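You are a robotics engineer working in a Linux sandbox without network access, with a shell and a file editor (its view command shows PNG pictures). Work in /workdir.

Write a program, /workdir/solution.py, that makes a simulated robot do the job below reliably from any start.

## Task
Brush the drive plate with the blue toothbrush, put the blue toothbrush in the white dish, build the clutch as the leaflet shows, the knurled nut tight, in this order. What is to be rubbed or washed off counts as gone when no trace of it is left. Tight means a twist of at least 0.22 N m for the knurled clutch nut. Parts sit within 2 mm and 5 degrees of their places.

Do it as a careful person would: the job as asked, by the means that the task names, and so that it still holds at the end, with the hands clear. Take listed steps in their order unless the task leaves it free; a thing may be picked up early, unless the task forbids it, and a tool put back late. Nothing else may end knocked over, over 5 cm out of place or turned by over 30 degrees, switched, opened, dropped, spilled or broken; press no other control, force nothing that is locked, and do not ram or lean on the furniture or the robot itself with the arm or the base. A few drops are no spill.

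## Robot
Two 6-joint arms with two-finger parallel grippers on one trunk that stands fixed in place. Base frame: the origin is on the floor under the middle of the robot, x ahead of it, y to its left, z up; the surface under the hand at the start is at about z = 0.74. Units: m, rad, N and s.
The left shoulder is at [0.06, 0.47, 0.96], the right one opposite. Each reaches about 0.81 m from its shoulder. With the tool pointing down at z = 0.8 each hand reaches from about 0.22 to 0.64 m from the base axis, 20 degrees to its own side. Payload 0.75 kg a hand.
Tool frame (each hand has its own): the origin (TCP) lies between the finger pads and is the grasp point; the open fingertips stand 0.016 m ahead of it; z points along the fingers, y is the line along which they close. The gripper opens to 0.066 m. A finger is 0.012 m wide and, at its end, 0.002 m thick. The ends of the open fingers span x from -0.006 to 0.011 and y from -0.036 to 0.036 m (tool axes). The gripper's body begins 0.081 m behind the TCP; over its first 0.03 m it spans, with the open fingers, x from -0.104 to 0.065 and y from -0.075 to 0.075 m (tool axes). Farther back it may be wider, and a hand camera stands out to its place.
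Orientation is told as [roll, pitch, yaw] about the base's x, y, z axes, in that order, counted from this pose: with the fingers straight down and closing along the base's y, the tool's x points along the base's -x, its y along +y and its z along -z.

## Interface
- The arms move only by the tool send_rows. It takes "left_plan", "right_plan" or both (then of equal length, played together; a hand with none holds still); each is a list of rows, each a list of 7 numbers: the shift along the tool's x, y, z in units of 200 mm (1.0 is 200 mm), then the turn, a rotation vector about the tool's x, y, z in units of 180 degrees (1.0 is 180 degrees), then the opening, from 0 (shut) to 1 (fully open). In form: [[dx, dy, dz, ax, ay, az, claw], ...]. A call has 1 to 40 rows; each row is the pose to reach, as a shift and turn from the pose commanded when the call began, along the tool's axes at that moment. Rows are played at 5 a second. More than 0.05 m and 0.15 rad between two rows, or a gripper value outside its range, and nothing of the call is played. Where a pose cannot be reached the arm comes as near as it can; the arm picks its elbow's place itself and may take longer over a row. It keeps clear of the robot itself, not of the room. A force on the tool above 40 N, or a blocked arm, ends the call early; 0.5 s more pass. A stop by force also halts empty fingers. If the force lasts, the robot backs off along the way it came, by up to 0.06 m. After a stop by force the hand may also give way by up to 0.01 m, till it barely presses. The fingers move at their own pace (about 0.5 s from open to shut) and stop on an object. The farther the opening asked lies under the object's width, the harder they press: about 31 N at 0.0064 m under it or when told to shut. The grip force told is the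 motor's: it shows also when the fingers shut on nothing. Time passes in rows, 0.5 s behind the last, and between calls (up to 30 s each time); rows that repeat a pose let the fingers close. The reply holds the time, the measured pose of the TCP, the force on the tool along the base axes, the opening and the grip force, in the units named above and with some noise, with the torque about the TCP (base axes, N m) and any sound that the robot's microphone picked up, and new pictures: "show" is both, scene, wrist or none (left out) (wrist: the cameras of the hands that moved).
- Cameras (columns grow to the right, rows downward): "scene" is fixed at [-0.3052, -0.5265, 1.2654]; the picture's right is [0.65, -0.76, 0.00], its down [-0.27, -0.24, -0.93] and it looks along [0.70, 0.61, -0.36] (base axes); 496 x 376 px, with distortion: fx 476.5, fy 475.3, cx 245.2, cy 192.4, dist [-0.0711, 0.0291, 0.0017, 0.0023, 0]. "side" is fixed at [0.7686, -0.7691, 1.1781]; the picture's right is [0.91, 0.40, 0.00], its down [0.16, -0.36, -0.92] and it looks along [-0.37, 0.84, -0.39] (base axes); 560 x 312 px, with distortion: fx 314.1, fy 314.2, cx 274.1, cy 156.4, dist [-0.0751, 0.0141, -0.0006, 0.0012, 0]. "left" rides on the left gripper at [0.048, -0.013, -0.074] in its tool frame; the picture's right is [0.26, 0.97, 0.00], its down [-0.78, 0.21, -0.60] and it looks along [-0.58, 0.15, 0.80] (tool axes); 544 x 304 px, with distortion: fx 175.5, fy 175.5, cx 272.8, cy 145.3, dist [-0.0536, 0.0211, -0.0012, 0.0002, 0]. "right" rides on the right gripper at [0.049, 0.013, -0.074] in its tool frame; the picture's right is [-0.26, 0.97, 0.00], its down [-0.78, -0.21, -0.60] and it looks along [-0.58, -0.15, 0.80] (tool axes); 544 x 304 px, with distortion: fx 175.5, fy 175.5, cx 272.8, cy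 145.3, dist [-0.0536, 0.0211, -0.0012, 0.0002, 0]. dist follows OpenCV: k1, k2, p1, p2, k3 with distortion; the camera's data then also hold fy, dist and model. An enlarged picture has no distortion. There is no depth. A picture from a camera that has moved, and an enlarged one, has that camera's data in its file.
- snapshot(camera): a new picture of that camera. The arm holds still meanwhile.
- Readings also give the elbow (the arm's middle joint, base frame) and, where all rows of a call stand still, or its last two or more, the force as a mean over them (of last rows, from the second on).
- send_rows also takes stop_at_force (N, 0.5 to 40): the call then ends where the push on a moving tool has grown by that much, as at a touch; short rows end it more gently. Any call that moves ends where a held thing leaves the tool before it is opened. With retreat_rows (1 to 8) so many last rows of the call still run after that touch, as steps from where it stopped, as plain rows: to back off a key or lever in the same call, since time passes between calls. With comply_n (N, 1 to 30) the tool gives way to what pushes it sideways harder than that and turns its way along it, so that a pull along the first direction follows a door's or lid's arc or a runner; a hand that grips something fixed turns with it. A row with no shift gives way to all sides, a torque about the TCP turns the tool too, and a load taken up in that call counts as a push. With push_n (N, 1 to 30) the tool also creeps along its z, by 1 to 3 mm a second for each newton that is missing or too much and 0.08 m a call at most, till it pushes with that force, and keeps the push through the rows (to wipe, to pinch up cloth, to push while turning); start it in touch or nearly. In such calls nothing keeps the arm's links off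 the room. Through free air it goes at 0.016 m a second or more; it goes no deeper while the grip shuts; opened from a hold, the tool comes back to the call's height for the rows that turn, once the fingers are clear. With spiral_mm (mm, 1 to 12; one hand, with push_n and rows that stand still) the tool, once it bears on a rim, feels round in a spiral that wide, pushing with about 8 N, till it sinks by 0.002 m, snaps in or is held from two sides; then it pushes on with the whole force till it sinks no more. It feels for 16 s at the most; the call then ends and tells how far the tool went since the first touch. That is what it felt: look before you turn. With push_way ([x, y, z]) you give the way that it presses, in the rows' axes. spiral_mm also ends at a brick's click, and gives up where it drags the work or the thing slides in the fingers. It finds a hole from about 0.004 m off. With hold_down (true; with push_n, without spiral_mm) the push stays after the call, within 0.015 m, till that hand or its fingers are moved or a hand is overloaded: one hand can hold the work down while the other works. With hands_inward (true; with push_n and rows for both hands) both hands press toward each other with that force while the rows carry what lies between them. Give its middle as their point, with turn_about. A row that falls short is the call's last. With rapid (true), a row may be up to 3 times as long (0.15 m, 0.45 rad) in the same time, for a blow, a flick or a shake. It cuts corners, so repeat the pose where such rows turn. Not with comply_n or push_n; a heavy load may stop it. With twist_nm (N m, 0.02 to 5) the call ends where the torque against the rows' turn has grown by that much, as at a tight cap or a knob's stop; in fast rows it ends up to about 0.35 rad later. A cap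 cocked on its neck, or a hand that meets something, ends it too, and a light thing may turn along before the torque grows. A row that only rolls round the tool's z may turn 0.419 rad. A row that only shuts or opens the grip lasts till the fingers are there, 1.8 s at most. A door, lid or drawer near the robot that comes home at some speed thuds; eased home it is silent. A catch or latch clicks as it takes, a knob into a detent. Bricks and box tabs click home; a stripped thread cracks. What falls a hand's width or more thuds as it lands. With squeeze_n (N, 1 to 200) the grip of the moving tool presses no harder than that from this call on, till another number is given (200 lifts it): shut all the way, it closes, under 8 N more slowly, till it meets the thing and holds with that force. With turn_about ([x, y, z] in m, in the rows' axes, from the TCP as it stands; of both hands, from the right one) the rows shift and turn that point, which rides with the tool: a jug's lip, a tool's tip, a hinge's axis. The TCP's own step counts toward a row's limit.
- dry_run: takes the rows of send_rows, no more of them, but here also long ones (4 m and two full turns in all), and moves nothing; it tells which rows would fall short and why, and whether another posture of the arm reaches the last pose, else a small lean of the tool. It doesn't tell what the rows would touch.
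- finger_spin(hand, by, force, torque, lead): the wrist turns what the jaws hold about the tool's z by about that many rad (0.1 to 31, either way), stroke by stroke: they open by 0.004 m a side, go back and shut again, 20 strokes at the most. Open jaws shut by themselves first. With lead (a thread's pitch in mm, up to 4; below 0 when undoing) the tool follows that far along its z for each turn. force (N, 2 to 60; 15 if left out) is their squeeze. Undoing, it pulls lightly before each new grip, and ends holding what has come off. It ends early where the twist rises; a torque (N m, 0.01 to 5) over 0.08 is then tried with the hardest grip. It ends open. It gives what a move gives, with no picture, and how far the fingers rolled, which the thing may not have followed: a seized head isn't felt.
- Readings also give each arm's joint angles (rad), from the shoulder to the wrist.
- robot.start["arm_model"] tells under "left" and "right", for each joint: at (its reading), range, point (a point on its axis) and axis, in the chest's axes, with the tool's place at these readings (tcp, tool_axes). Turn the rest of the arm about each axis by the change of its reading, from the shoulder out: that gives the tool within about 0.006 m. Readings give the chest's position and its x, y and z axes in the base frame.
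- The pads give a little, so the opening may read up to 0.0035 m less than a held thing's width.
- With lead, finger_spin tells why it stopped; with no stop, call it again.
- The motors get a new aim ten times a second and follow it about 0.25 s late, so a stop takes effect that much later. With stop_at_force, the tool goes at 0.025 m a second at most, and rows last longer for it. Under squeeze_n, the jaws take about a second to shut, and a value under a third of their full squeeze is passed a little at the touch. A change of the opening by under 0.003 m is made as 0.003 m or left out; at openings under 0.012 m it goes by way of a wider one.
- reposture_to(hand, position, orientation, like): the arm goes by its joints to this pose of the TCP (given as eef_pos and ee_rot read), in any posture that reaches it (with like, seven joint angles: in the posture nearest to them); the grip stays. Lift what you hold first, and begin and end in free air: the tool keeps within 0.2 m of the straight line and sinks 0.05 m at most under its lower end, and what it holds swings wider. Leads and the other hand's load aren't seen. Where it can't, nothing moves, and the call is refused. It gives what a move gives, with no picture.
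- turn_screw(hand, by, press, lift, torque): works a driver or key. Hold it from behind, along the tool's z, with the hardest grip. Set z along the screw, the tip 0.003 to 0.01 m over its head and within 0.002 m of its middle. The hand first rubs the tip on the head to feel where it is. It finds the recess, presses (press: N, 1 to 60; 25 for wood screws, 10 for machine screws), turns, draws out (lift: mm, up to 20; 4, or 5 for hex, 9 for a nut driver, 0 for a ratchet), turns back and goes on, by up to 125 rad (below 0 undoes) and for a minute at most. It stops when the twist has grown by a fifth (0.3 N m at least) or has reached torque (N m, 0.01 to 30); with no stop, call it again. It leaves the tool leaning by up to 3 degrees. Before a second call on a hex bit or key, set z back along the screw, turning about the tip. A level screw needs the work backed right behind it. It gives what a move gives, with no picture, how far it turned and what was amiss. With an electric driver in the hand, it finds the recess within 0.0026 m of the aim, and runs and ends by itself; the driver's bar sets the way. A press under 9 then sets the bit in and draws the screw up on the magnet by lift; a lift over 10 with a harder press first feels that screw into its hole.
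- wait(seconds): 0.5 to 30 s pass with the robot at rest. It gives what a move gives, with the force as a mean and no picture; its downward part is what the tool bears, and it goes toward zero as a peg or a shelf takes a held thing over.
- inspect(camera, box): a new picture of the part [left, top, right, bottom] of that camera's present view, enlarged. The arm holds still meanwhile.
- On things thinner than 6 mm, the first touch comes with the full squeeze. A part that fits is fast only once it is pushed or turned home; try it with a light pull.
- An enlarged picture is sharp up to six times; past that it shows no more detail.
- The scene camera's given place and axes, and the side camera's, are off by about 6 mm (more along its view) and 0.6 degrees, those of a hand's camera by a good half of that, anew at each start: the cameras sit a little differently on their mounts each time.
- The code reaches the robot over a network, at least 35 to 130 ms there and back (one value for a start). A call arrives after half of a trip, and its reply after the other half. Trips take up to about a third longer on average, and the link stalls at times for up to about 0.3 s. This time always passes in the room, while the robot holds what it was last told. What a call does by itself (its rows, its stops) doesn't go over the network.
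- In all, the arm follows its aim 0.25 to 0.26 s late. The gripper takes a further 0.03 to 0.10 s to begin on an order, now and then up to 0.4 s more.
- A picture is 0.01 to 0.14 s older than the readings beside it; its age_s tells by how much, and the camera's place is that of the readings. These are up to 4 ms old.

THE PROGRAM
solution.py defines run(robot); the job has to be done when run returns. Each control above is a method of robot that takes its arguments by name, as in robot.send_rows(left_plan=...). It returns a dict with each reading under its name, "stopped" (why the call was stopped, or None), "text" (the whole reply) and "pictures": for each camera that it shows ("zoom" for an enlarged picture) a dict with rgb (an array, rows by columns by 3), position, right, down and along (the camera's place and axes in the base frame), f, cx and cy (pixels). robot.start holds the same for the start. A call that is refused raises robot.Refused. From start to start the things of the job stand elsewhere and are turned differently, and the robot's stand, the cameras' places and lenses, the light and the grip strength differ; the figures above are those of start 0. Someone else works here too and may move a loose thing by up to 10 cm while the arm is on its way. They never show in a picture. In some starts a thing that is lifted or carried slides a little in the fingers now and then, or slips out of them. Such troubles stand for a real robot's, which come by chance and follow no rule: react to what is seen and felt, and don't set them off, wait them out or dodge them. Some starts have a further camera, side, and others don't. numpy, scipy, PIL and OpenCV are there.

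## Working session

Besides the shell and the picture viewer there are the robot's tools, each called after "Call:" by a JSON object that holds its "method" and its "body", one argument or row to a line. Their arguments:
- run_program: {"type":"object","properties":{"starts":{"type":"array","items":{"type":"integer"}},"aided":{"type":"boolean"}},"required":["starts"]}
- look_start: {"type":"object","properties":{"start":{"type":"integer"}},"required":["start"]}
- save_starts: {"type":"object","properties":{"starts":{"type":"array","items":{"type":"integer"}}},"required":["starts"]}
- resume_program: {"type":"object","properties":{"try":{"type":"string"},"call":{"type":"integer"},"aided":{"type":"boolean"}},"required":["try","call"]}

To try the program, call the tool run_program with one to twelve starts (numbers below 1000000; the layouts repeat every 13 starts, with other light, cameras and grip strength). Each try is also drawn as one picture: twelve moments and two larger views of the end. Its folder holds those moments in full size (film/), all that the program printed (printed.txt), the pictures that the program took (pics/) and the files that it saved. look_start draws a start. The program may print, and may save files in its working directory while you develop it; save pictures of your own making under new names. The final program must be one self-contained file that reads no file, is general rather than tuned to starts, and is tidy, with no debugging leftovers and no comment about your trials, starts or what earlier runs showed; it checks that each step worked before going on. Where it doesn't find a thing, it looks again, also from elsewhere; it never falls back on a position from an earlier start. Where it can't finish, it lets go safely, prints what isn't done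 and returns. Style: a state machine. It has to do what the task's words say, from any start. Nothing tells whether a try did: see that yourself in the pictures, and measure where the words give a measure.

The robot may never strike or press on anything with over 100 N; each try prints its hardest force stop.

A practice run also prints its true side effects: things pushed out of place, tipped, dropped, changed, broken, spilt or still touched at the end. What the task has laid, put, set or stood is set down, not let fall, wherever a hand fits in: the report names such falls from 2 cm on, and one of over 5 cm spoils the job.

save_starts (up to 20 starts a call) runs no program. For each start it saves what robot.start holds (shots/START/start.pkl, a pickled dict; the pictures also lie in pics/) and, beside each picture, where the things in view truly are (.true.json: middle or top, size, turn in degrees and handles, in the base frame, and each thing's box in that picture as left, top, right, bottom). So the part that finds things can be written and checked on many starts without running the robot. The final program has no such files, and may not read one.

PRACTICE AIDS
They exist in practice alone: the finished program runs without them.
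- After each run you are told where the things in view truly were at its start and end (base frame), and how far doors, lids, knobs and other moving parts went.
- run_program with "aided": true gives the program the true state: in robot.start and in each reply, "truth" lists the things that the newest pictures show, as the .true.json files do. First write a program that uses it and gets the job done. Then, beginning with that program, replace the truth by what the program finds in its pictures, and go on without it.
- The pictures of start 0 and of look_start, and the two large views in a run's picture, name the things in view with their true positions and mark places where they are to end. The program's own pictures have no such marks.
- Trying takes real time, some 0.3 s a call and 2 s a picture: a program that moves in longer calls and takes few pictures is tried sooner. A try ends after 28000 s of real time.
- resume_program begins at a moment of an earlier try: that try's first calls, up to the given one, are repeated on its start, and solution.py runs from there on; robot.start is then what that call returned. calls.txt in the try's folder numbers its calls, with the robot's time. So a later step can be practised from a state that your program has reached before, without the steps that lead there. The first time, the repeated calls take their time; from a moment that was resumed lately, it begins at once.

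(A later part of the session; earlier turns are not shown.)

```bash
cd /workdir && cat src/i_a_world.py src/i_b_chart.py src/j_plan.py
```

```text
# ----------------------------------------------------------------------------- what lies where

class Thing:
    """Something on the table, where it was last seen."""

    def __init__(self, kind, T, level=TABLE):
        self.kind, self.T = kind, T
        self.level = level          # the height that it lies flat on, if that is known
        self.spot = None            # its place in the calibration, for as long as it stays put
        self.rest = None            # what it lies on, if not on the table
        self.known = False          # it has been seen from close by
        self.fitted = False

    @property
    def middle(self):
        return move(self.T, UP * self.kind.height / 2)

    @property
    def points(self):
        return move(self.T, self.kind.points)

    @property
    def lying(self):
        return tilt_of(self.T) > 45 * DEG

    @property
    def landmark(self):
        return self.kind in LANDMARKS and self.level is not None and not self.fitted

    def spread(self, doubt, turn):
        """The covariance, in its own frame, of its pose if it may be this far off along the table."""
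        rise, tilt = (0, 0) if self.level is not None else (max(doubt / 2, 2 * MM), max(10 * doubt, 2 * DEG))
        back = carry(pose(axes=self.T[:3, :3].T))
        return back @ scatter([doubt, doubt, rise], [tilt, tilt, turn]) @ back.T

    def postures(self, bearing):
        """The poses that cannot be told apart from afar, the usual one first."""
        if self.kind is BRUSH and not self.known:
            return [self.T, self.T @ flat(0, 0, 0, np.pi)]
        if self.kind is SPRING and not self.known:
            on_side = pose((-SPRING.height / 2, 0, SPRING.radius), rot([0, np.pi / 2, 0]))
            return [self.T] + [flat(*self.T[:3, 3], bearing + yaw) @ on_side
                               for yaw in np.arange(100, 270, 20) * DEG]
        return [self.T]


class World:
    """The things that are known, and the room that they leave."""

    CARRY = 45 * MM             # nothing travels lower than this over the table

    def __init__(self):
        self.things = []
        self.ground = np.zeros((0, 2))      # points where things were found, so that there is table

    def all(self, kind):
        return [thing for thing in self.things if thing.kind is kind]

    def one(self, kind):
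        return self.all(kind)[0]

    def add(self, thing):
        if thing.rest:
            self.things = [other for other in self.things
                           if other.kind is not thing.rest.kind or length(other.middle - thing.rest.middle) > 0.04]
            self.things.append(thing.rest)
        self.things.append(thing)

    def vacancy(self, kind, place):
        """How believable it is, from 0 to 1, that one more such thing lies at a place."""
        belief = 1.0
        for thing in self.things:
            if thing.kind is LEAFLET:
                belief *= (place - thing.T[:2, 3]) @ unit(thing.T[:2, 0]) < 0
            elif thing.kind is kind:
                belief *= length(place - thing.middle[:2]) > kind.radius + 8 * MM
            elif thing.kind is not DISC_REST and within(thing.points, place):
                belief = min(belief, 0.5)
        return belief

    def clearance(self, points, ignore=()):
        """How far the nearest of the points is from the table or from any thing."""
        least = points[:, 2].min() - TABLE
        for thing in self.things:
            offset = points - thing.middle
            near = points[np.sum(offset ** 2, 1) < (thing.kind.radius + thing.kind.height + 0.03) ** 2]
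            if len(near) and thing not in ignore:
                least = min(least, thing.kind.shape.distance(move(inv(thing.T), near)).min())
        return least

    def lift(self, points):
        """How much higher the points have to be to pass over everything."""
        lift = max(0.0, TABLE + self.CARRY - points[:, 2].min())
        while lift < 0.2 and self.clearance(points + UP * lift) < 16 * MM:
            lift += 8 * MM
        return lift

    def crowding(self, T, width, ignore=()):
        """How tight a pose is for the hand; infinite if it does not fit."""
        fingers = self.clearance(move(T, finger_points(width)) + UP * 4 * MM, ignore)
        room = self.clearance(move(T, BODY)) if fingers > 0 else 0.0
        if room < 6 * MM:
            return np.inf
        return 2 * max(0, 1 - fingers / (4 * MM)) ** 2 + 2 * max(0, 1 - room / (20 * MM)) ** 2

    def free_spots(self, thing, shoulders):
        """Places with room for a thing, the best for arms with these shoulders first."""
        taken = np.vstack([other.points[:, :2] for other in self.things if other is not thing])
        outline = outline_of(self.ground)
        spots = np.mgrid[0.2:0.8:0.01, -0.6:0.7:0.01].reshape(2, -1).T
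        spots = spots[[cv2.pointPolygonTest(outline, tuple(spot.tolist()), False) > 0 for spot in spots]]
        room = cKDTree(taken).query(spots)[0] - thing.kind.radius
        far = np.max([np.linalg.norm(spots - shoulder[:2], axis=1) for shoulder in shoulders], 0)
        cost = 4 * (1 - room / 0.035).clip(0) ** 2 + ((far - 0.5) / 0.1).clip(0) ** 2
        chosen = []
        for index in np.argsort(cost):
            if room[index] > 4 * MM and all(length(spots[index] - spot[:2]) > 0.025 for spot in chosen):
                chosen.append(np.r_[spots[index], TABLE])
            if len(chosen) == 6:
                break
        return chosen


def outline_of(points):
    return cv2.convexHull(points[:, :2].astype(np.float32))


def within(points, place):
    """Whether a place lies within the outline of some points, seen from above."""
    return cv2.pointPolygonTest(outline_of(points), tuple(place[:2].tolist()), False) > 0


# ----------------------------------------------------------------------------- finding things

def ramp(value, low, high):
    return np.clip((value - low) / (high - low), 0, 1).astype(np.float32)


class Chart:
    """The table from above, put together from pictures as it looks at one height."""

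    CELL = 1.5 * MM
    GRID = np.stack(np.meshgrid(np.arange(0.15, 0.88, CELL), np.arange(-0.55, 0.8, CELL), indexing="ij"), -1)

    def __init__(self, shots, height):
        ground = np.dstack([self.GRID, np.full(self.GRID.shape[:2], TABLE + height)])
        total, weight = np.zeros(ground.shape), np.zeros(ground.shape[:2])
        for hand, view in shots:
            points = move(inv(hand.camera(view)), ground)
            pixels = view.pixels(points)
            seen = view.open_at(pixels) & (points[..., 2] > 0.05)
            colour = np.log(view.sample(pixels, view.rgb).astype(np.float32) + 6)
            if not seen.any():
                continue
            share = seen * (0.3 / np.linalg.norm(points, axis=2)) ** 4
            total = total + (colour - np.median(colour[share > 0.2 * share.max()], 0)) * share[..., None]
            weight = weight + share
        image = (total / (weight[..., None] + 1e-9)).astype(np.float32)
        red, green, blue = np.moveaxis(image, 2, 0)
        self.white = ramp(image.min(2), 0.25, 0.45)
        self.slate = ramp(blue - red, 0.15, 0.4)
        self.blue = ramp(blue - green, 0.25, 0.5)
        self.green = ramp(green - np.maximum(red, blue), 0.1, 0.35)
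        self.orange = ramp(red - blue, 0.35, 0.65)
        slope = (cv2.Sobel(image, cv2.CV_32F, 0, 1) + 1j * cv2.Sobel(image, cv2.CV_32F, 1, 0)) / 8
        whole = cv2.erode((weight > 0).astype(np.uint8), np.ones((3, 3)))
        self.edges = whole * np.sum(slope ** 2, 2) / (np.sum(np.abs(slope) ** 2, 2) + 0.05 ** 2)

    def window(self, reach):
        """The places round a cell, in mm and as complex numbers."""
        ticks = np.arange(-int(reach * MM / self.CELL), int(reach * MM / self.CELL) + 1) * self.CELL / MM
        return ticks[:, None] + 1j * ticks

    @staticmethod
    def mean(layer, weights):
        return cv2.filter2D(layer.astype(np.float32), -1, weights.astype(np.float32), borderType=cv2.BORDER_CONSTANT)

    def rim(self, radius, width=1.5):
        """How much of a circle of this radius (mm) round each cell is an edge."""
        at = self.window(radius + 3 * width)
        band = np.exp(-0.5 * ((np.abs(at) - radius) / width) ** 2)
        band = band / band.sum() * np.exp(2j * np.angle(at))
        return (self.mean(self.edges.real, band.real) + self.mean(self.edges.imag, band.imag)).clip(0)

    def ring(self, layer, inner, outer):
        radius = np.abs(self.window(outer))
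        inside = (radius >= inner) & (radius <= outer)
        return self.mean(layer, inside / inside.sum())

    def box(self, layer, half, border, yaw):
        """By how much more a box shows of a colour than its border does."""
        at = self.window(np.hypot(*half) + 2 * border) * np.exp(-1j * yaw)
        beyond = np.maximum(np.abs(at.real) - half[0], np.abs(at.imag) - half[1])
        inside, round_it = beyond < 0, (beyond > 3) & (beyond < 3 + border)
        return self.mean(layer, inside / inside.sum() - round_it / round_it.sum())

    def foot(self, yaw):
        """How well the lower edge of the white leaflet runs through each cell."""
        at = self.window(240) * np.exp(-1j * yaw)
        strip = (np.abs(at.real) < 12) & (np.abs(at.imag) < 210)
        return self.mean(self.white, 2 * strip * np.sign(at.real) / strip.sum())

    def likeness(self, kind, yaw):
        """How much each cell looks like the middle of such a thing, from 0 to 1."""
        if kind is JIG:
            return 1.5 * self.ring(self.slate, 50, 80) - 2 * self.ring(np.maximum(self.slate, self.white), 110, 130)
        if kind is PLATE:
            return np.maximum(self.rim(56.85) - self.rim(48), 1.5 * self.rim(40, 9))
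        if kind in DISCS:
            lining = self.ring(self.orange, 34, 46)
            return (np.sqrt(self.rim(49.7) * self.rim(30.5)) - self.rim(40)) * (
                lining if kind is FRICTION else 1 - lining)
        if kind is COVER:
            return np.sqrt(self.rim(46.5) * (self.rim(20.6) + self.rim(14.2)) / 2) - self.rim(35)
        if kind is NUT:
            brass = self.ring(self.orange, 9, 15) - self.ring(self.orange, 23, 29)
            return np.sqrt(self.rim(17.5) * self.rim(6.2)) + 0.3 * brass - self.rim(26)
        if kind is SPRING:
            return self.ring(self.green, 0, 7) - 2 * self.ring(self.green, 18, 26)
        if kind is BRUSH:
            return self.box(self.blue, (93, 6), 9, yaw)
        return self.box(self.white, (116, 46), 15, yaw) if kind is DISH else self.foot(yaw)

    def candidates(self, kind):
        """The likely places of such things, as (likeness, place, yaw)."""
        yaws = {BRUSH: np.arange(-90, 90, 4), DISH: np.arange(-90, 90, 6), LEAFLET: np.arange(-24, 25, 2)}
        yaws = np.array(yaws.get(kind, [0])) * DEG
        maps = np.array([self.likeness(kind, yaw) for yaw in yaws])
        best, found = maps.max(0), []
        while len(found) < 24 and best.max() > 0.1:
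            cell = np.unravel_index(np.argmax(best), best.shape)
            found.append((float(best[cell]), self.GRID[cell], yaws[np.argmax(maps[:, cell[0], cell[1]])]))
            best[np.linalg.norm(self.GRID - self.GRID[cell], axis=2) < kind.radius + 8 * MM] = 0
        return found

    def rest_under(self, place):
        """The wooden rest whose crossbar shows in the bore of a disc, if there is one."""
        at = (self.GRID - place) @ [1, 1j] / MM
        wood, at = self.orange[np.abs(at) < 23], at[np.abs(at) < 23]
        yaws = np.arange(0, 180, 2) * DEG
        bars = [np.abs((at * np.exp(-1j * yaw)).real) < 10 for yaw in yaws]
        contrast = [wood[bar].mean() - wood[~bar].mean() for bar in bars]
        return Thing(DISC_REST, flat(*place, TABLE, yaws[np.argmax(contrast)])) if max(contrast) > 0.15 else None

    def things(self, kind, world):
        """The things of a kind that the chart shows and the world does not hold, the likeliest first."""
        found = [(likeness * world.vacancy(kind, place), place, yaw) for likeness, place, yaw in self.candidates(kind)]
        things = []
        for likeness, place, yaw in sorted(found, key=lambda item: -item[0]):
            if likeness > STOCK[kind][1]:
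                rest = self.rest_under(place) if kind in DISCS else None
                level = TABLE + (REST if rest else 0)
                lean = pose(axes=rot([0, 25 * DEG * (kind is LEAFLET), 0]))
                things.append(Thing(kind, flat(*place, level, yaw) @ lean, level))
                things[-1].rest = rest
        return things


# What is to be found, the plainest first: the height of the chart that shows it, and its least likeness.
STOCK = {JIG: (16 * MM, 0.4), LEAFLET: (4 * MM, 0.5), DISH: (16 * MM, 0.55), BRUSH: (16 * MM, 0.3),
         FRICTION: (16 * MM, 0.22), STEEL: (16 * MM, 0.25), COVER: (4 * MM, 0.25), PLATE: (4 * MM, 0.2),
         NUT: (16 * MM, 0.25), SPRING: (16 * MM, 0.3)}


def browning(view, T):
    """How much browner than the table each sixteenth of the drive plate's face is; nan where hidden."""
    angles = spokes(128, FIRST_SECTOR + np.pi / 128)[:, None]

    def tint(points):
        pixels = view.pixels(move(T, points))
        colour = view.sample(pixels, view.rgb).astype(float)
        hidden = PLATE.shape.hides(points.reshape(-1, 3) + UP * 3 * MM, inv(T)[:3, 3], 2 * MM)
        in_hole = np.linalg.norm(points[:, :, None, :2] - HOLES[:, :2], axis=3).min(2) < 8.5 * MM
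        shown = view.open_at(pixels) & (colour.max(2) < 248) & ~hidden.reshape(in_hole.shape) & ~in_hole
        return np.ma.array(np.log((colour[..., 0] + 3) / (colour[..., 2] + 3)), mask=~shown)

    face = tint(polar(np.arange(28, 54, 2) * MM, angles, FACE)).reshape(16, -1)
    table = np.ma.median(tint(polar(np.arange(68, 84, 2) * MM, angles)))
    return np.where(face.count(1) > 20, np.ma.filled(np.ma.median(face, 1) - table, np.nan), np.nan)


FIRST_SECTOR = -4 * DEG
CLEAN = 0.185               # bare steel is no browner than this


# ----------------------------------------------------------------------------- grips

class Grip:
    """A way to hold a part: the tool's pose in the part's frame, and the openings for it."""

    def __init__(self, T, width, gap, cost=0.0, flush=False):
        self.T, self.width, self.opening = T, width, min(width + 2 * gap, OPENING)
        self.cost = cost
        self.flush = flush          # the fingertips stand on what the part lies on


def pinch(middle, heading, tilt, low):
    """The tool's pose that has the pads' middle line at a point, and their ends at height low."""
    pad = finger_corners(0.0, 1)[[0, 1, 5, 4]] @ leaning(0, tilt).T
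    pad[:, 2] += (lift := low - pad[:, 2].min())
    across = [a[0] + (b[0] - a[0]) * (middle[2] - a[2]) / (b[2] - a[2])
              for a, b in zip(pad, np.roll(pad, -1, 0)) if (a[2] - middle[2]) * (b[2] - middle[2]) < 0]
    return flat(middle[0], middle[1], 0, heading) @ pose((-np.mean(across), 0, lift), leaning(0, tilt))


TILTS = np.array([0, 10, 18, 25, 30, 35, 40, 45]) * DEG
HEADINGS = spokes(24)

# For the round parts: width, room beside each finger, and the choices of the fingertips'
# height, the height of the hold and their cost.
ROUND_GRIPS = {PLATE: (28.4, 9, [(18, 28, 0)]), COVER: (40, 9, [(5, 9, 0)]), NUT: (35, 9, [(3.5, 9, 0)]),
               SPRING: (10.4, 8, [(11, 17, 0), (15, 19, 1)])}
# For the discs: the inner and outer radius of the wall, at the tabs or teeth and between them.
WALL_GRIPS = {FRICTION: [(30.8, 54.45), (30.8, 49.45)], STEEL: [(26.65, 50), (30.35, 50)]}


def grips_for(thing):
    """All the ways to take a thing as it lies."""
    kind = thing.kind
    if kind is BRUSH:
        return [Grip(pinch(BRUSH_HOLD, 0, tilt, 11 * MM), 12 * MM, 10 * MM) for tilt in TILTS[2:-1]]
    if kind in DISCS:
        return wall_grips(thing)
    if thing.lying:
        hold = move(thing.T, UP * 15 * MM) - UP * kind.radius
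        ground = inv(thing.T) @ flat(*hold, np.arctan2(thing.T[1, 2], thing.T[0, 2]) + np.pi)
        return [Grip(ground @ pinch((0, 0, kind.radius), 0, tilt, 1.5 * MM), 10.4 * MM, 8 * MM)
                for tilt in np.arange(35, 60, 5) * DEG]
    width, gap, holds = ROUND_GRIPS[kind]
    return [Grip(pinch((0, 0, hold * MM), heading, tilt, low * MM), width * MM, gap * MM, cost + 2 * tilt ** 2)
            for low, hold, cost in holds for tilt in TILTS for heading in HEADINGS]


def wall_grips(disc):
    """A disc is too wide for the hand, so it is taken by its wall: one finger goes into its bore."""
    kind, grips = disc.kind, []
    for index, angle in enumerate(spokes(2 * round(2 * np.pi / kind.shape.period))):
        inner, outer = np.array(WALL_GRIPS[kind][index % 2]) * MM
        middle = polar((inner + outer) / 2, angle, kind.height / 2)
        for heading in (angle + np.pi / 2, angle - np.pi / 2):
            for tilt in TILTS:
                grip = Grip(pinch(middle, heading, tilt, -1.2 * MM), outer - inner, 6 * MM, 2 * tilt ** 2)
                tips = move(disc.T @ grip.T, np.r_[finger_points(grip.opening), finger_points(grip.width)])
                if not disc.rest or disc.rest.kind.shape.distance(move(inv(disc.rest.T), tips)).min() < 3 * MM:
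                    grip.T, grip.flush, grip.cost = shifted(grip.T, UP * 1.2 * MM), True, grip.cost + 2
                grips.append(grip)
    return grips


BRUSH_HOLD = np.array([75, 0, 17.5]) * MM       # by its head, where it cannot pivot in the fingers
BRUSH_TOE = np.array([87, 0, 4.5]) * MM
SCRUBBING = pose(axes=rot([0, 12 * DEG, 0])) @ pose(-BRUSH_TOE)     # the brush, from its bristles' tip


class Planner:
    """Chooses grips, places and strokes that the arms can reach and that leave room for the hand."""

    def __init__(self, world):
        self.world = world
        self.failed = []            # poses of the tool at which a taking went wrong

    def cost(self, arm, T, width, rise, ignore=()):
        """The cost of a pose of the tool that is come down on from a height."""
        cost = arm.strain(T)
        if cost < np.inf:
            cost += 0.3 * arm.strain(shifted(T, UP * rise))
        if cost < np.inf:
            cost += self.world.crowding(T, width, ignore)
        return cost

    def taking(self, arm, thing, grip):
        T = thing.T @ grip.T
        shunned = sum(length(step_of(inv(T) @ other) / [0.01, 0.01, 0.01, 0.3, 0.3, 0.3]) < 1 for other in self.failed)
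        return grip.cost + 2 * shunned + self.cost(arm, T, grip.opening, 30 * MM, [thing])

    def best(self, arm, thing, places, rise=30 * MM):
        """The best grip on a thing for putting it in one of the places, that place, and their cost."""
        known, best = {}, (None, None, np.inf)
        for grip in grips_for(thing):
            taking = self.taking(arm, thing, grip)
            if taking >= best[2]:
                continue
            for place in places:
                T = place @ grip.T
                key = tuple(np.round(T[:3] * 2000).ravel().astype(int))
                if key not in known:
                    known[key] = self.cost(arm, T, grip.width + 5 * MM, rise, [thing])
                if taking + known[key] < best[2]:
                    best = grip, place, taking + known[key]
        return best

    def place_for(self, hand, places, rise):
        """The best of the places for the thing as it lies in the hand; None if none will do."""
        costs = [self.cost(hand, place @ hand.grasp, hand.width + 5 * MM, rise) for place in places]
        return places[int(np.argmin(costs))] if min(costs, default=np.inf) < np.inf else None

    def shift(self, hand, thing, user, onward):
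        """The grip and the place with which a hand best puts a part ready for its user, and their cost.
        onward(part) tells the cost of the work that is to follow."""
        best = None, None, np.inf
        for spot in self.world.free_spots(thing, [hand.chain.shoulder, user.chain.shoulder]):
            for yaws in HEADINGS[::2, None] if thing.kind is PLATE else [HEADINGS]:
                self.world.things.remove(thing)
                later = onward(Thing(thing.kind, flat(*spot, yaws[0])))
                self.world.things.append(thing)
                if later < best[2]:
                    grip, place, cost = self.best(hand, thing, [flat(*(spot + UP * MM), yaw) for yaw in yaws])
                    if later + cost < best[2]:
                        best = grip, shifted(place, -UP * MM), later + cost
        return best

    def rubbing(self, hand, plate, grasp):
        """The cost of reaching all round the plate with the brush."""
        face = flat(*move(plate.T, UP * FACE), hand.bearing(plate.middle))
        return sum(hand.strain(face @ flat(*polar(42 * MM, angle), aside) @ SCRUBBING @ grasp)
                   for angle, aside in ((0.4, -0.8), (-0.4, 0.8), (np.pi, 0.0)))

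    def stroke(self, hand, plate, angle):
        """The tool's pose in the middle of a brush stroke near an angle on the plate, and half its length.
        Strokes swing about the shoulder, whose lag then tells how hard the bristles bear."""
        points, options = np.r_[finger_points(hand.width), move(inv(hand.grasp), BRUSH.points)], []
        for radius, off, half, aside in product((38, 42, 46), (0, -9, 9, -18, 18), (20, 16, 13), range(-80, 81, 20)):
            toe = move(plate.T, polar(radius * MM, angle + off * DEG, FACE))
            home = hand.bearing(toe)
            way = polar(half * MM, home + np.pi / 2)
            T = flat(*toe, home + aside * DEG) @ SCRUBBING @ hand.grasp
            if max(length((toe + side * 0.8 * way - plate.middle)[:2]) for side in (1, -1)) < 54 * MM:
                cost = abs(radius - 40) / 8 + (off / 10) ** 2 + (20 - half) / 5 + (aside / 60) ** 2 + hand.strain(T)
                options.append((cost, T, way))
        for cost, T, way in sorted(options, key=lambda option: option[0]):
            if cost == np.inf:
                break
            swept = [shifted(T, share * way) for share in (-0.9, 0, 0.9)]
            local = np.vstack([move(inv(plate.T) @ P, points) for P in swept])
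            hub = np.where(local[:, 2] < 10 * MM, 22 * MM, 18 * MM) * (local[:, 2] < PLATE.height + 5 * MM)
            if np.all(np.linalg.norm(local[:, :2], axis=1) >= hub) and all(
                    self.world.clearance(move(P, hand.bulk()) + UP * 4 * MM, [plate]) > 6 * MM for P in swept):
                return T, length(way)
        return None, 0.0

    def turns(self, hand, nut):
        """The grip on the nut that allows the longest turns, and the yaws from and to which it turns."""
        home, options = hand.bearing(nut.middle), []
        for tilt in TILTS:
            grasp, ends = pinch((0, 0, 9 * MM), 0, tilt, 3.5 * MM), []
            for way in (5 * DEG, -5 * DEG):
                yaw = home
                while abs(yaw - home) < 2.3 and self.cost(hand, flat(*nut.T[:3, 3], yaw + way) @ grasp,
                                                          NUT_OPENING, 10 * MM, [nut]) < 4:
                    yaw += way
                ends.append(yaw)
            options.append((ends[0] - ends[1] - tilt, grasp, *ends))
        return max(options, key=lambda option: option[0])[1:]


NUT_OPENING = 46 * MM
```

```bash
cd /workdir && cat src/k_hand.py src/l_team.py
```

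```text
# ----------------------------------------------------------------------------- a hand at work

class Mishap(Exception):
    """A step went wrong in a way that a fresh look may mend."""


class Search:
    """Where an opening may be, given the places at which a part has met its rim."""

    GRID = np.stack(np.meshgrid(*[np.arange(-4, 4.01, 0.2)] * 2), -1) * MM

    def __init__(self, window):
        self.window = window
        self.belief = (1 + np.sum(self.GRID ** 2, -1) / MM ** 2) ** -2.0

    def missed(self, place):
        self.belief *= 1 - 0.85 * np.exp(-np.sum((self.GRID - place) ** 2, -1) / self.window ** 2)

    def best(self):
        chance = cv2.GaussianBlur(self.belief, (0, 0), 0.6 * self.window / (0.2 * MM))
        return np.r_[self.GRID[np.unravel_index(np.argmax(chance), chance.shape)], 0]


class Hand(Arm):
    """An arm at work: it looks at things, takes them and sets them down."""

    def __init__(self, robot, name, world):
        super().__init__(robot, name)
        self.world, self.calibration = world, Calibration(self)
        self.held = None            # the thing in the hand
        self.hold = None            # the grip that was chosen for it
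        self.grasp = None           # the tool's pose in that thing's frame, as last seen

    # -- travelling

    def bulk(self):
        """Points on the hand and on what it holds, in the tool frame."""
        points = np.r_[finger_points(max(self.width, self.claw * OPENING)), BODY]
        return np.r_[points, move(inv(self.grasp), self.held.kind.points)] if self.held else points

    def travel(self, T):
        """Go to a pose, as low as is safe but over everything on the way."""
        points = self.bulk()
        poses = [self.tool_at(q) for q in [self.goal] + self.sweep(self.joints_for(T))]
        lifts = np.pad([self.world.lift(move(P, points)) for P in poses], 1, "edge")
        way = [self.raised(P, lifts[k:k + 3].max()) for k, P in enumerate(poses)]
        route = self.line(way[0], 15 * MM) + [self.joints_for(way[0])] * int(lifts[0] > 10 * MM)
        for start, end in zip(way, way[1:]):
            route += self.line(end, 40 * MM, start)
        route += [route[-1]] * int(lifts[-1] > 10 * MM) + self.line(T, 12 * MM, way[-1])
        self.need(self.send(route + route[-1:], learn=length(route[-1] - self.goal)))

    def need(self, arrived):
        """Raise a mishap if a move was cut short or the held thing has gone."""
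        if self.held and (self.width < 0.5 * self.hold.width or self.says("left the tool")):
            lost = self.let_go()
            lost.T, lost.known = flat(*lost.T[:2, 3], TABLE, yaw_of(lost.T)), False
            lost.level = TABLE if lost.kind in (SPRING, NUT) else None
            raise Mishap(f"the {lost.kind.name} slipped out of the hand")
        if not arrived:
            raise Mishap(f"the {self.name} arm was stopped")

    def park(self):
        side = np.sign(self.chain.shoulder[1])
        self.travel(pose(self.chain.shoulder + [0.24, 0.04 * side, -0.02], leaning(0.15 * side, 0)))

    def view_pose(self, point, distance, turn=0.0, lean=0.0):
        """A pose from which the camera sees a point behind the fingers."""
        home, points = self.bearing(point), self.bulk()
        for farther in (0, 0.03, 0.06):
            for angle in sorted(np.arange(-0.3, 1.1, 0.05), key=lambda angle: abs(angle - lean)):
                R = rot(polar(angle, home - np.pi / 2)) @ leaning(home + turn, 0)
                ray = unit(R @ [-0.3, self.mount[1, 3] * (40 if self.held else -5), 1.0])
                T = pose(point - ray * (distance + farther) - R @ self.mount[:3, 3], R)
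                if self.strain(T) < 4 and self.world.clearance(move(T, points)) > 20 * MM:
                    return T
        return None

    def view(self, point, distance, turn=0.0, lean=0.0):
        """Go where the camera sees a point; False if there is no such place."""
        self.claw = self.claw if self.held else 1.0
        T = self.view_pose(point, distance, turn, lean)
        if T is not None:
            self.travel(T)
        return T is not None

    # -- looking

    def picture(self, points, margin=0.0, of_held=False):
        """A picture enlarged round points in the room, with the fingers and a brush in them struck out."""
        points = (points[:, None] + polar(margin, spokes(4))).reshape(-1, 3)
        view = self.look(move(inv(self.tool @ self.mount), points))
        mask_fingers(view, self.width, self.mount)
        if self.held and self.held.kind is BRUSH and not of_held:
            mask(view, move(inv(self.grasp @ self.mount), BRUSH.points))
        return view

    def camera(self, view):
        return self.tool_at(view.q) @ self.mount

    def hiders(self, view, thing):
        """What may hide a thing, with its pose in the camera."""
        back = inv(self.camera(view))
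        near = [(other.kind.shape, back @ other.T) for other in self.world.things
                if other is not thing and other.kind.shape.solids
                and length(other.middle - thing.middle) < other.kind.radius + thing.kind.radius + 0.02]
        if self.held and self.held is not thing:
            near.append((self.held.kind.shape, inv(self.grasp @ self.mount)))
        return near

    def learn_mount(self):
        """Find how the camera sits on the hand, from the fingers in its pictures."""
        for width in (0.6 * OPENING, OPENING):
            self.grip(width)
            shape, T = finger_shape(self.width, self.mount), inv(self.mount)
            view = self.look(move(T, shape.rows[:, :3]), 0.25)
            _, found = view.match(shape, T, 0.08 * view.f, blur=1.5)
            fit = refine(shape, pose(found[:3, 3], T[:3, :3]), [(view, np.eye(4), [])],
                         scatter(4 * MM, 0.01), 10, T)
            if fit.share > 0.6:
                self.calibration.add_mount(fit)

    def seek(self, view, thing, doubt, turn):
        """Fit a thing that may be this far off its pose to a picture."""
        spread = self.calibration.doubt(view, thing.T, thing.spot) + thing.spread(doubt, turn)
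        return locate(view, thing.kind.shape, inv(self.camera(view)) @ thing.T,
                      spread + scatter(2.5 * MM, DEG) * thing.landmark, self.hiders(view, thing))

    def sight(self, thing, doubt, turn, view=None):
        """Look at a thing that may be this far off its pose, and correct the pose.
        A landmark also improves the calibration. False if the thing is not there."""
        calibration = self.calibration
        view = view or self.picture(thing.points, 3 * doubt + 3 * MM)
        fit = self.seek(view, thing, doubt, turn)
        self.note("sight", view, thing.kind, fit, thing.T)
        if fit.share < 0.5 or fit.count < 20:
            return False
        if thing.landmark:
            if thing.spot not in calibration.spots:
                thing.spot = Spot(self.camera(view) @ fit.T, thing.level)
            calibration.add(view, thing.spot, fit)
            fit = refine(thing.kind.shape, fit.T, [(view, np.eye(4), self.hiders(view, thing))],
                         calibration.doubt(view, thing.spot.T, thing.spot), 2,
                         inv(self.camera(view)) @ thing.spot.T)
        T = self.camera(view) @ fit.T
        thing.T = T if thing.lying or thing.level is None else flat(*T[:3, 3], yaw_of(T))
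        return True

    def recognise(self, thing):
        """Look at a thing from close by, in whichever way it may lie; False if it is not there."""
        if not self.view(thing.middle, 0.12 + 0.8 * min(thing.kind.radius, 0.1)):
            return False
        view, thing.spot = self.picture(thing.points, 27 * MM), None
        turn = np.pi if thing.kind in LANDMARKS and not thing.known else 8 * DEG
        postures, shares = thing.postures(self.bearing(thing.middle)), []
        for thing.T in postures if len(postures) > 1 else []:
            shares.append(self.seek(view, thing, 8 * MM, turn).share + 0.05 * (not shares))
        thing.T = postures[int(np.argmax(shares or [0]))]
        if not self.sight(thing, 8 * MM, turn, view):
            return False
        if thing.rest:
            thing.rest.T = flat(*thing.T[:2, 3], TABLE, yaw_of(thing.rest.T))
            self.sight(thing.rest, 1.5 * MM, 8 * DEG, view)
        thing.known = True
        return True

    def note(self, *what):
        pass

    def calibrate(self, thing, distance):
        """Look at a thing from five sides, to find the errors in the arm's readings."""
        seen, doubt, turn = 0, 15 * MM, 5 * DEG
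        for aside, lean, scale in ((0, 0, 1.1), (1.2, 0.3, 1), (-1.2, 0.15, 1), (0, 0.6, 1), (-0.3, 0.1, 0.9)):
            if self.view(thing.middle, distance * scale, aside, lean) and self.sight(thing, doubt, turn):
                seen, doubt, turn = seen + 1, 2 * MM, DEG
        return seen >= 4

    def check_hold(self, loose):
        """See how the thing lies in the hand; `loose` widens the search for it."""
        kind, G = self.held.kind, self.grasp
        self.held.T = self.tool @ inv(G)
        view = self.picture(self.held.points, 5 * MM * loose + 3 * MM, of_held=True)
        pads = carry(flat(*move(G, TIP), np.arctan2(-G[0, 1], G[1, 1])))
        spread = pads @ scatter(np.array([1, 0.3, 0.5]) * MM, np.array([0.4, 1, 2]) * DEG) @ pads.T
        fit, wide = (locate(view, kind.shape, inv(G @ self.mount), spread * scale ** 2, self.hiders(view, self.held))
                     for scale in (loose, 6))
        self.note("hold", view, kind, fit, self.held.T, wide)
        if wide.share > max(fit.share + 0.12, 0.55):
            fit = wide
        if fit.share > 0.42 and fit.count > 12:
            self.grasp = inv(self.mount @ fit.T)

    # -- taking and setting down

    def take(self, thing, grip):
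        """Come down on a thing, close on it and lift it."""
        self.claw = grip.opening / OPENING
        self.travel(shifted(thing.T @ grip.T, UP * (thing.kind.height + 14 * MM)))
        if not self.sight(thing, 2 * MM, 1.5 * DEG):
            raise Mishap(f"the {thing.kind.name} is not where it was")
        T = thing.T @ grip.T
        self.need(self.poise(shifted(T, UP * 5 * MM), within=1.0 * MM))
        for attempt in range(5):
            self.need(self.stroke(shifted(T, -UP * 1.2 * MM * grip.flush), 9 * MM, not grip.flush))
            miss = self.miss(T)
            self.note("take", miss)
            if length(miss[:2]) < 1.5 * MM and (grip.flush or abs(miss[2]) < 0.8 * MM):
                break
        if not grip.flush:
            self.ease()
        self.grip(0, 6, squeeze_n=200)
        G = inv(thing.T) @ self.tool
        self.note("closed", self.miss(T))
        if not -4 * MM < self.width - grip.width < 2.5 * MM:
            self.release(grip.opening, 30 * MM)
            raise Mishap(f"the fingers missed the {thing.kind.name}")
        self.held, self.hold = thing, grip
        self.grasp = G @ pose((0, (inv(G) @ grip.T)[1, 3], 0))
        self.world.things.remove(thing)
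        self.need(self.slide(self.raised(T, 35 * MM), 6 * MM))
        self.check_hold(2.5)

    def let_go(self):
        """Give the held thing back to the world, where the hand last had it."""
        thing, self.held = self.held, None
        thing.T, thing.spot, thing.rest, thing.level = self.tool @ inv(self.grasp), None, None, None
        self.world.things.append(thing)
        return thing

    def release(self, opening, rise):
        """Open the fingers and draw the hand straight up."""
        if self.held:
            self.let_go()
        self.ease()
        self.grip(opening)
        self.slide(self.raised(self.tool, rise), 6 * MM)

    def held_miss(self, T):
        """By what the held thing is off from a pose."""
        return (self.tool @ inv(self.grasp))[:3, 3] - T[:3, 3]

    def enter(self, gate, depth, window, tries=10):
        """Peck the held part past a rim that it meets at the pose `gate`; False if it will not go."""
        search, bias = Search(window), np.zeros(3)
        for _ in range(tries):
            aim = search.best()
            self.need(self.stroke(shifted(gate, aim + bias - UP * depth) @ self.grasp, depth + 5 * MM))
            miss = self.held_miss(gate)
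            self.note("peck", miss, aim, bias)
            if miss[2] < -0.5 * depth:
                return True
            search.missed(miss[:2])
            bias[:2] += 0.5 * (aim - miss)[:2]
        return False

    def settle(self, T):
        """Lower the held part to a pose until it bears; the height by which it stays short."""
        self.need(self.slide(shifted(T, -UP * 1.5 * MM) @ self.grasp, 3 * MM))
        for beyond in (3.5 * MM, 5.5 * MM):
            if self.held_miss(T)[2] > 1.5 * MM:
                self.need(self.slide(shifted(T, -UP * beyond) @ self.grasp, 3 * MM))
        self.note("settle", self.held_miss(T))
        return self.held_miss(T)[2]

    def set_down(self, place):
        """Stand the held thing in a place and let go of it."""
        thing = self.held
        self.travel(shifted(place, UP * 20 * MM) @ self.grasp)
        self.check_hold(1.5)
        low = max(0.0, -move(self.grasp, finger_points(self.width))[:, 2].min())
        self.need(self.poise(shifted(place, UP * (low + 5 * MM)) @ self.grasp, within=1.5 * MM))
        self.need(self.stroke(shifted(place, UP * (low - 0.7 * MM)) @ self.grasp, 8 * MM))
        self.note("set", self.held_miss(place))
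        self.release(self.width + 10 * MM, 40 * MM)
        thing.T, thing.level = flat(*thing.T[:2, 3], TABLE, yaw_of(thing.T)), TABLE


# ----------------------------------------------------------------------------- both hands

ROWS = (0.33, 0.5, 0.67)
SCANS = {"left": [(x, y) for y, way in ((0.56, 1), (0.27, -1), (-0.02, 1)) for x in ROWS[::way]],
         "right": [(x, y) for y, way in ((-0.33, 1), (-0.04, -1)) for x in ROWS[::way]]}
FIELD = np.array([[0.11, 0.2, 0], [0.11, -0.2, 0], [-0.11, 0.17, 0], [-0.11, -0.17, 0]])


class Team:
    """Both hands, of which one at a time is out over the table, and their search for things."""

    def __init__(self, robot):
        self.world = World()
        self.planner = Planner(self.world)
        self.left, self.right = self.hands = [Hand(robot, name, self.world) for name in ("left", "right")]
        self.out = self.right

    def use(self, hand):
        if self.out is not hand:
            self.out.park()
            self.out = hand
        return hand

    def scan(self, hand, places=None, shift=(0, 0)):
        """Pictures from high over some places, or else over the hand's whole side of the table."""
        self.use(hand)
        points = [np.r_[np.add(place[:2], shift), TABLE] for place in (SCANS[hand.name] if places is None else places)]
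        return [(hand, hand.picture(point + FIELD)) for point in points
                if hand.view(point, 0.34, -0.8 * hand.bearing(point), 0.15)]

    def take_stock(self, shots):
        """Enter what the pictures show of the things that are still missing; True if none is left."""
        charts = {height: Chart(shots, height) for height in {height for height, _ in STOCK.values()}}
        for kind, (height, _) in STOCK.items():
            missing = kind.count - len(self.world.all(kind))
            for thing in charts[height].things(kind, self.world)[:missing] if missing else []:
                self.world.add(thing)
        self.world.ground = np.vstack([thing.points[:, :2] for thing in self.world.things if thing.kind is not LEAFLET])
        return all(len(self.world.all(kind)) == kind.count for kind in STOCK)

    def search(self, kind, hand, near=None):
        """Look for a thing round a place, and then all over the table."""
        other = self.right if hand is self.left else self.left
        rounds = [] if near is None else [(hand, [near]), (hand, near + polar(0.12, spokes(4)))]
        for scanner, places in rounds + [(hand, None), (other, None)]:
            chart = Chart(self.scan(scanner, places), STOCK[kind][0])
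            for thing in chart.things(kind, self.world)[:2]:
                thing.level = None if kind is BRUSH else thing.level
                self.world.add(thing)
                if scanner.recognise(thing):
                    return thing
                self.world.things.remove(thing)
        raise Mishap(f"no {kind.name} is to be found")

    def loose(self, kind):
        """The things of a kind that are not on the jig; they are sought if none is known."""
        things = [thing for thing in self.world.all(kind) if not thing.fitted]
        return things or [self.search(kind, self.out)]

    def find(self, hand, thing):
        """The thing as seen from close by, or the one that is found in its stead."""
        if self.use(hand).recognise(thing):
            return thing
        self.world.things.remove(thing)
        return self.search(thing.kind, hand, thing.middle)

    def align(self, by_left, by_right):
        """Make both arms agree on a point that they have seen."""
        ways = [np.cross(UP, by_left - hand.chain.shoulder)[:2] * sign for hand, sign in zip(self.hands, (1, -1))]
        angles = np.linalg.solve(np.column_stack(ways), (by_right - by_left)[:2])
        if np.abs(angles).max() > 8 * DEG:
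            raise Mishap("the arms do not agree on where the drive plate lies")
        turn, _ = [hand.calibration.swing(angle) for hand, angle in zip(self.hands, angles)]
        for thing in self.world.things:
            thing.T = turn @ thing.T

    def shift(self, thing, user, onward):
        """Move a part to where its user can work with it."""
        plans = [(hand, *self.planner.shift(hand, thing, user, onward)) for hand in self.hands if not hand.held]
        hand, grip, place, cost = min(plans, key=lambda plan: plan[3])
        if cost == np.inf:
            raise Mishap(f"the {thing.kind.name} is out of reach")
        thing = self.find(hand, thing)
        grip, place, cost = self.planner.shift(hand, thing, user, onward)
        if cost < np.inf:
            self.take(hand, thing, grip)
            hand.set_down(place)

    def take(self, hand, thing, grip):
        self.planner.failed.append(thing.T @ grip.T)
        self.use(hand).take(thing, grip)
        self.planner.failed.pop()

    def put_down(self, hand):
        """Stand the held thing on a free part of the table."""
        spots = self.world.free_spots(hand.held, [hand.chain.shoulder])
        for spot in spots:
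            place = self.planner.place_for(hand, [flat(*(spot + UP * MM), yaw) for yaw in HEADINGS], 30 * MM)
            if place is not None:
                return self.use(hand).set_down(shifted(place, -UP * MM))
        raise Mishap(f"there is no room for the {hand.held.kind.name}")
```

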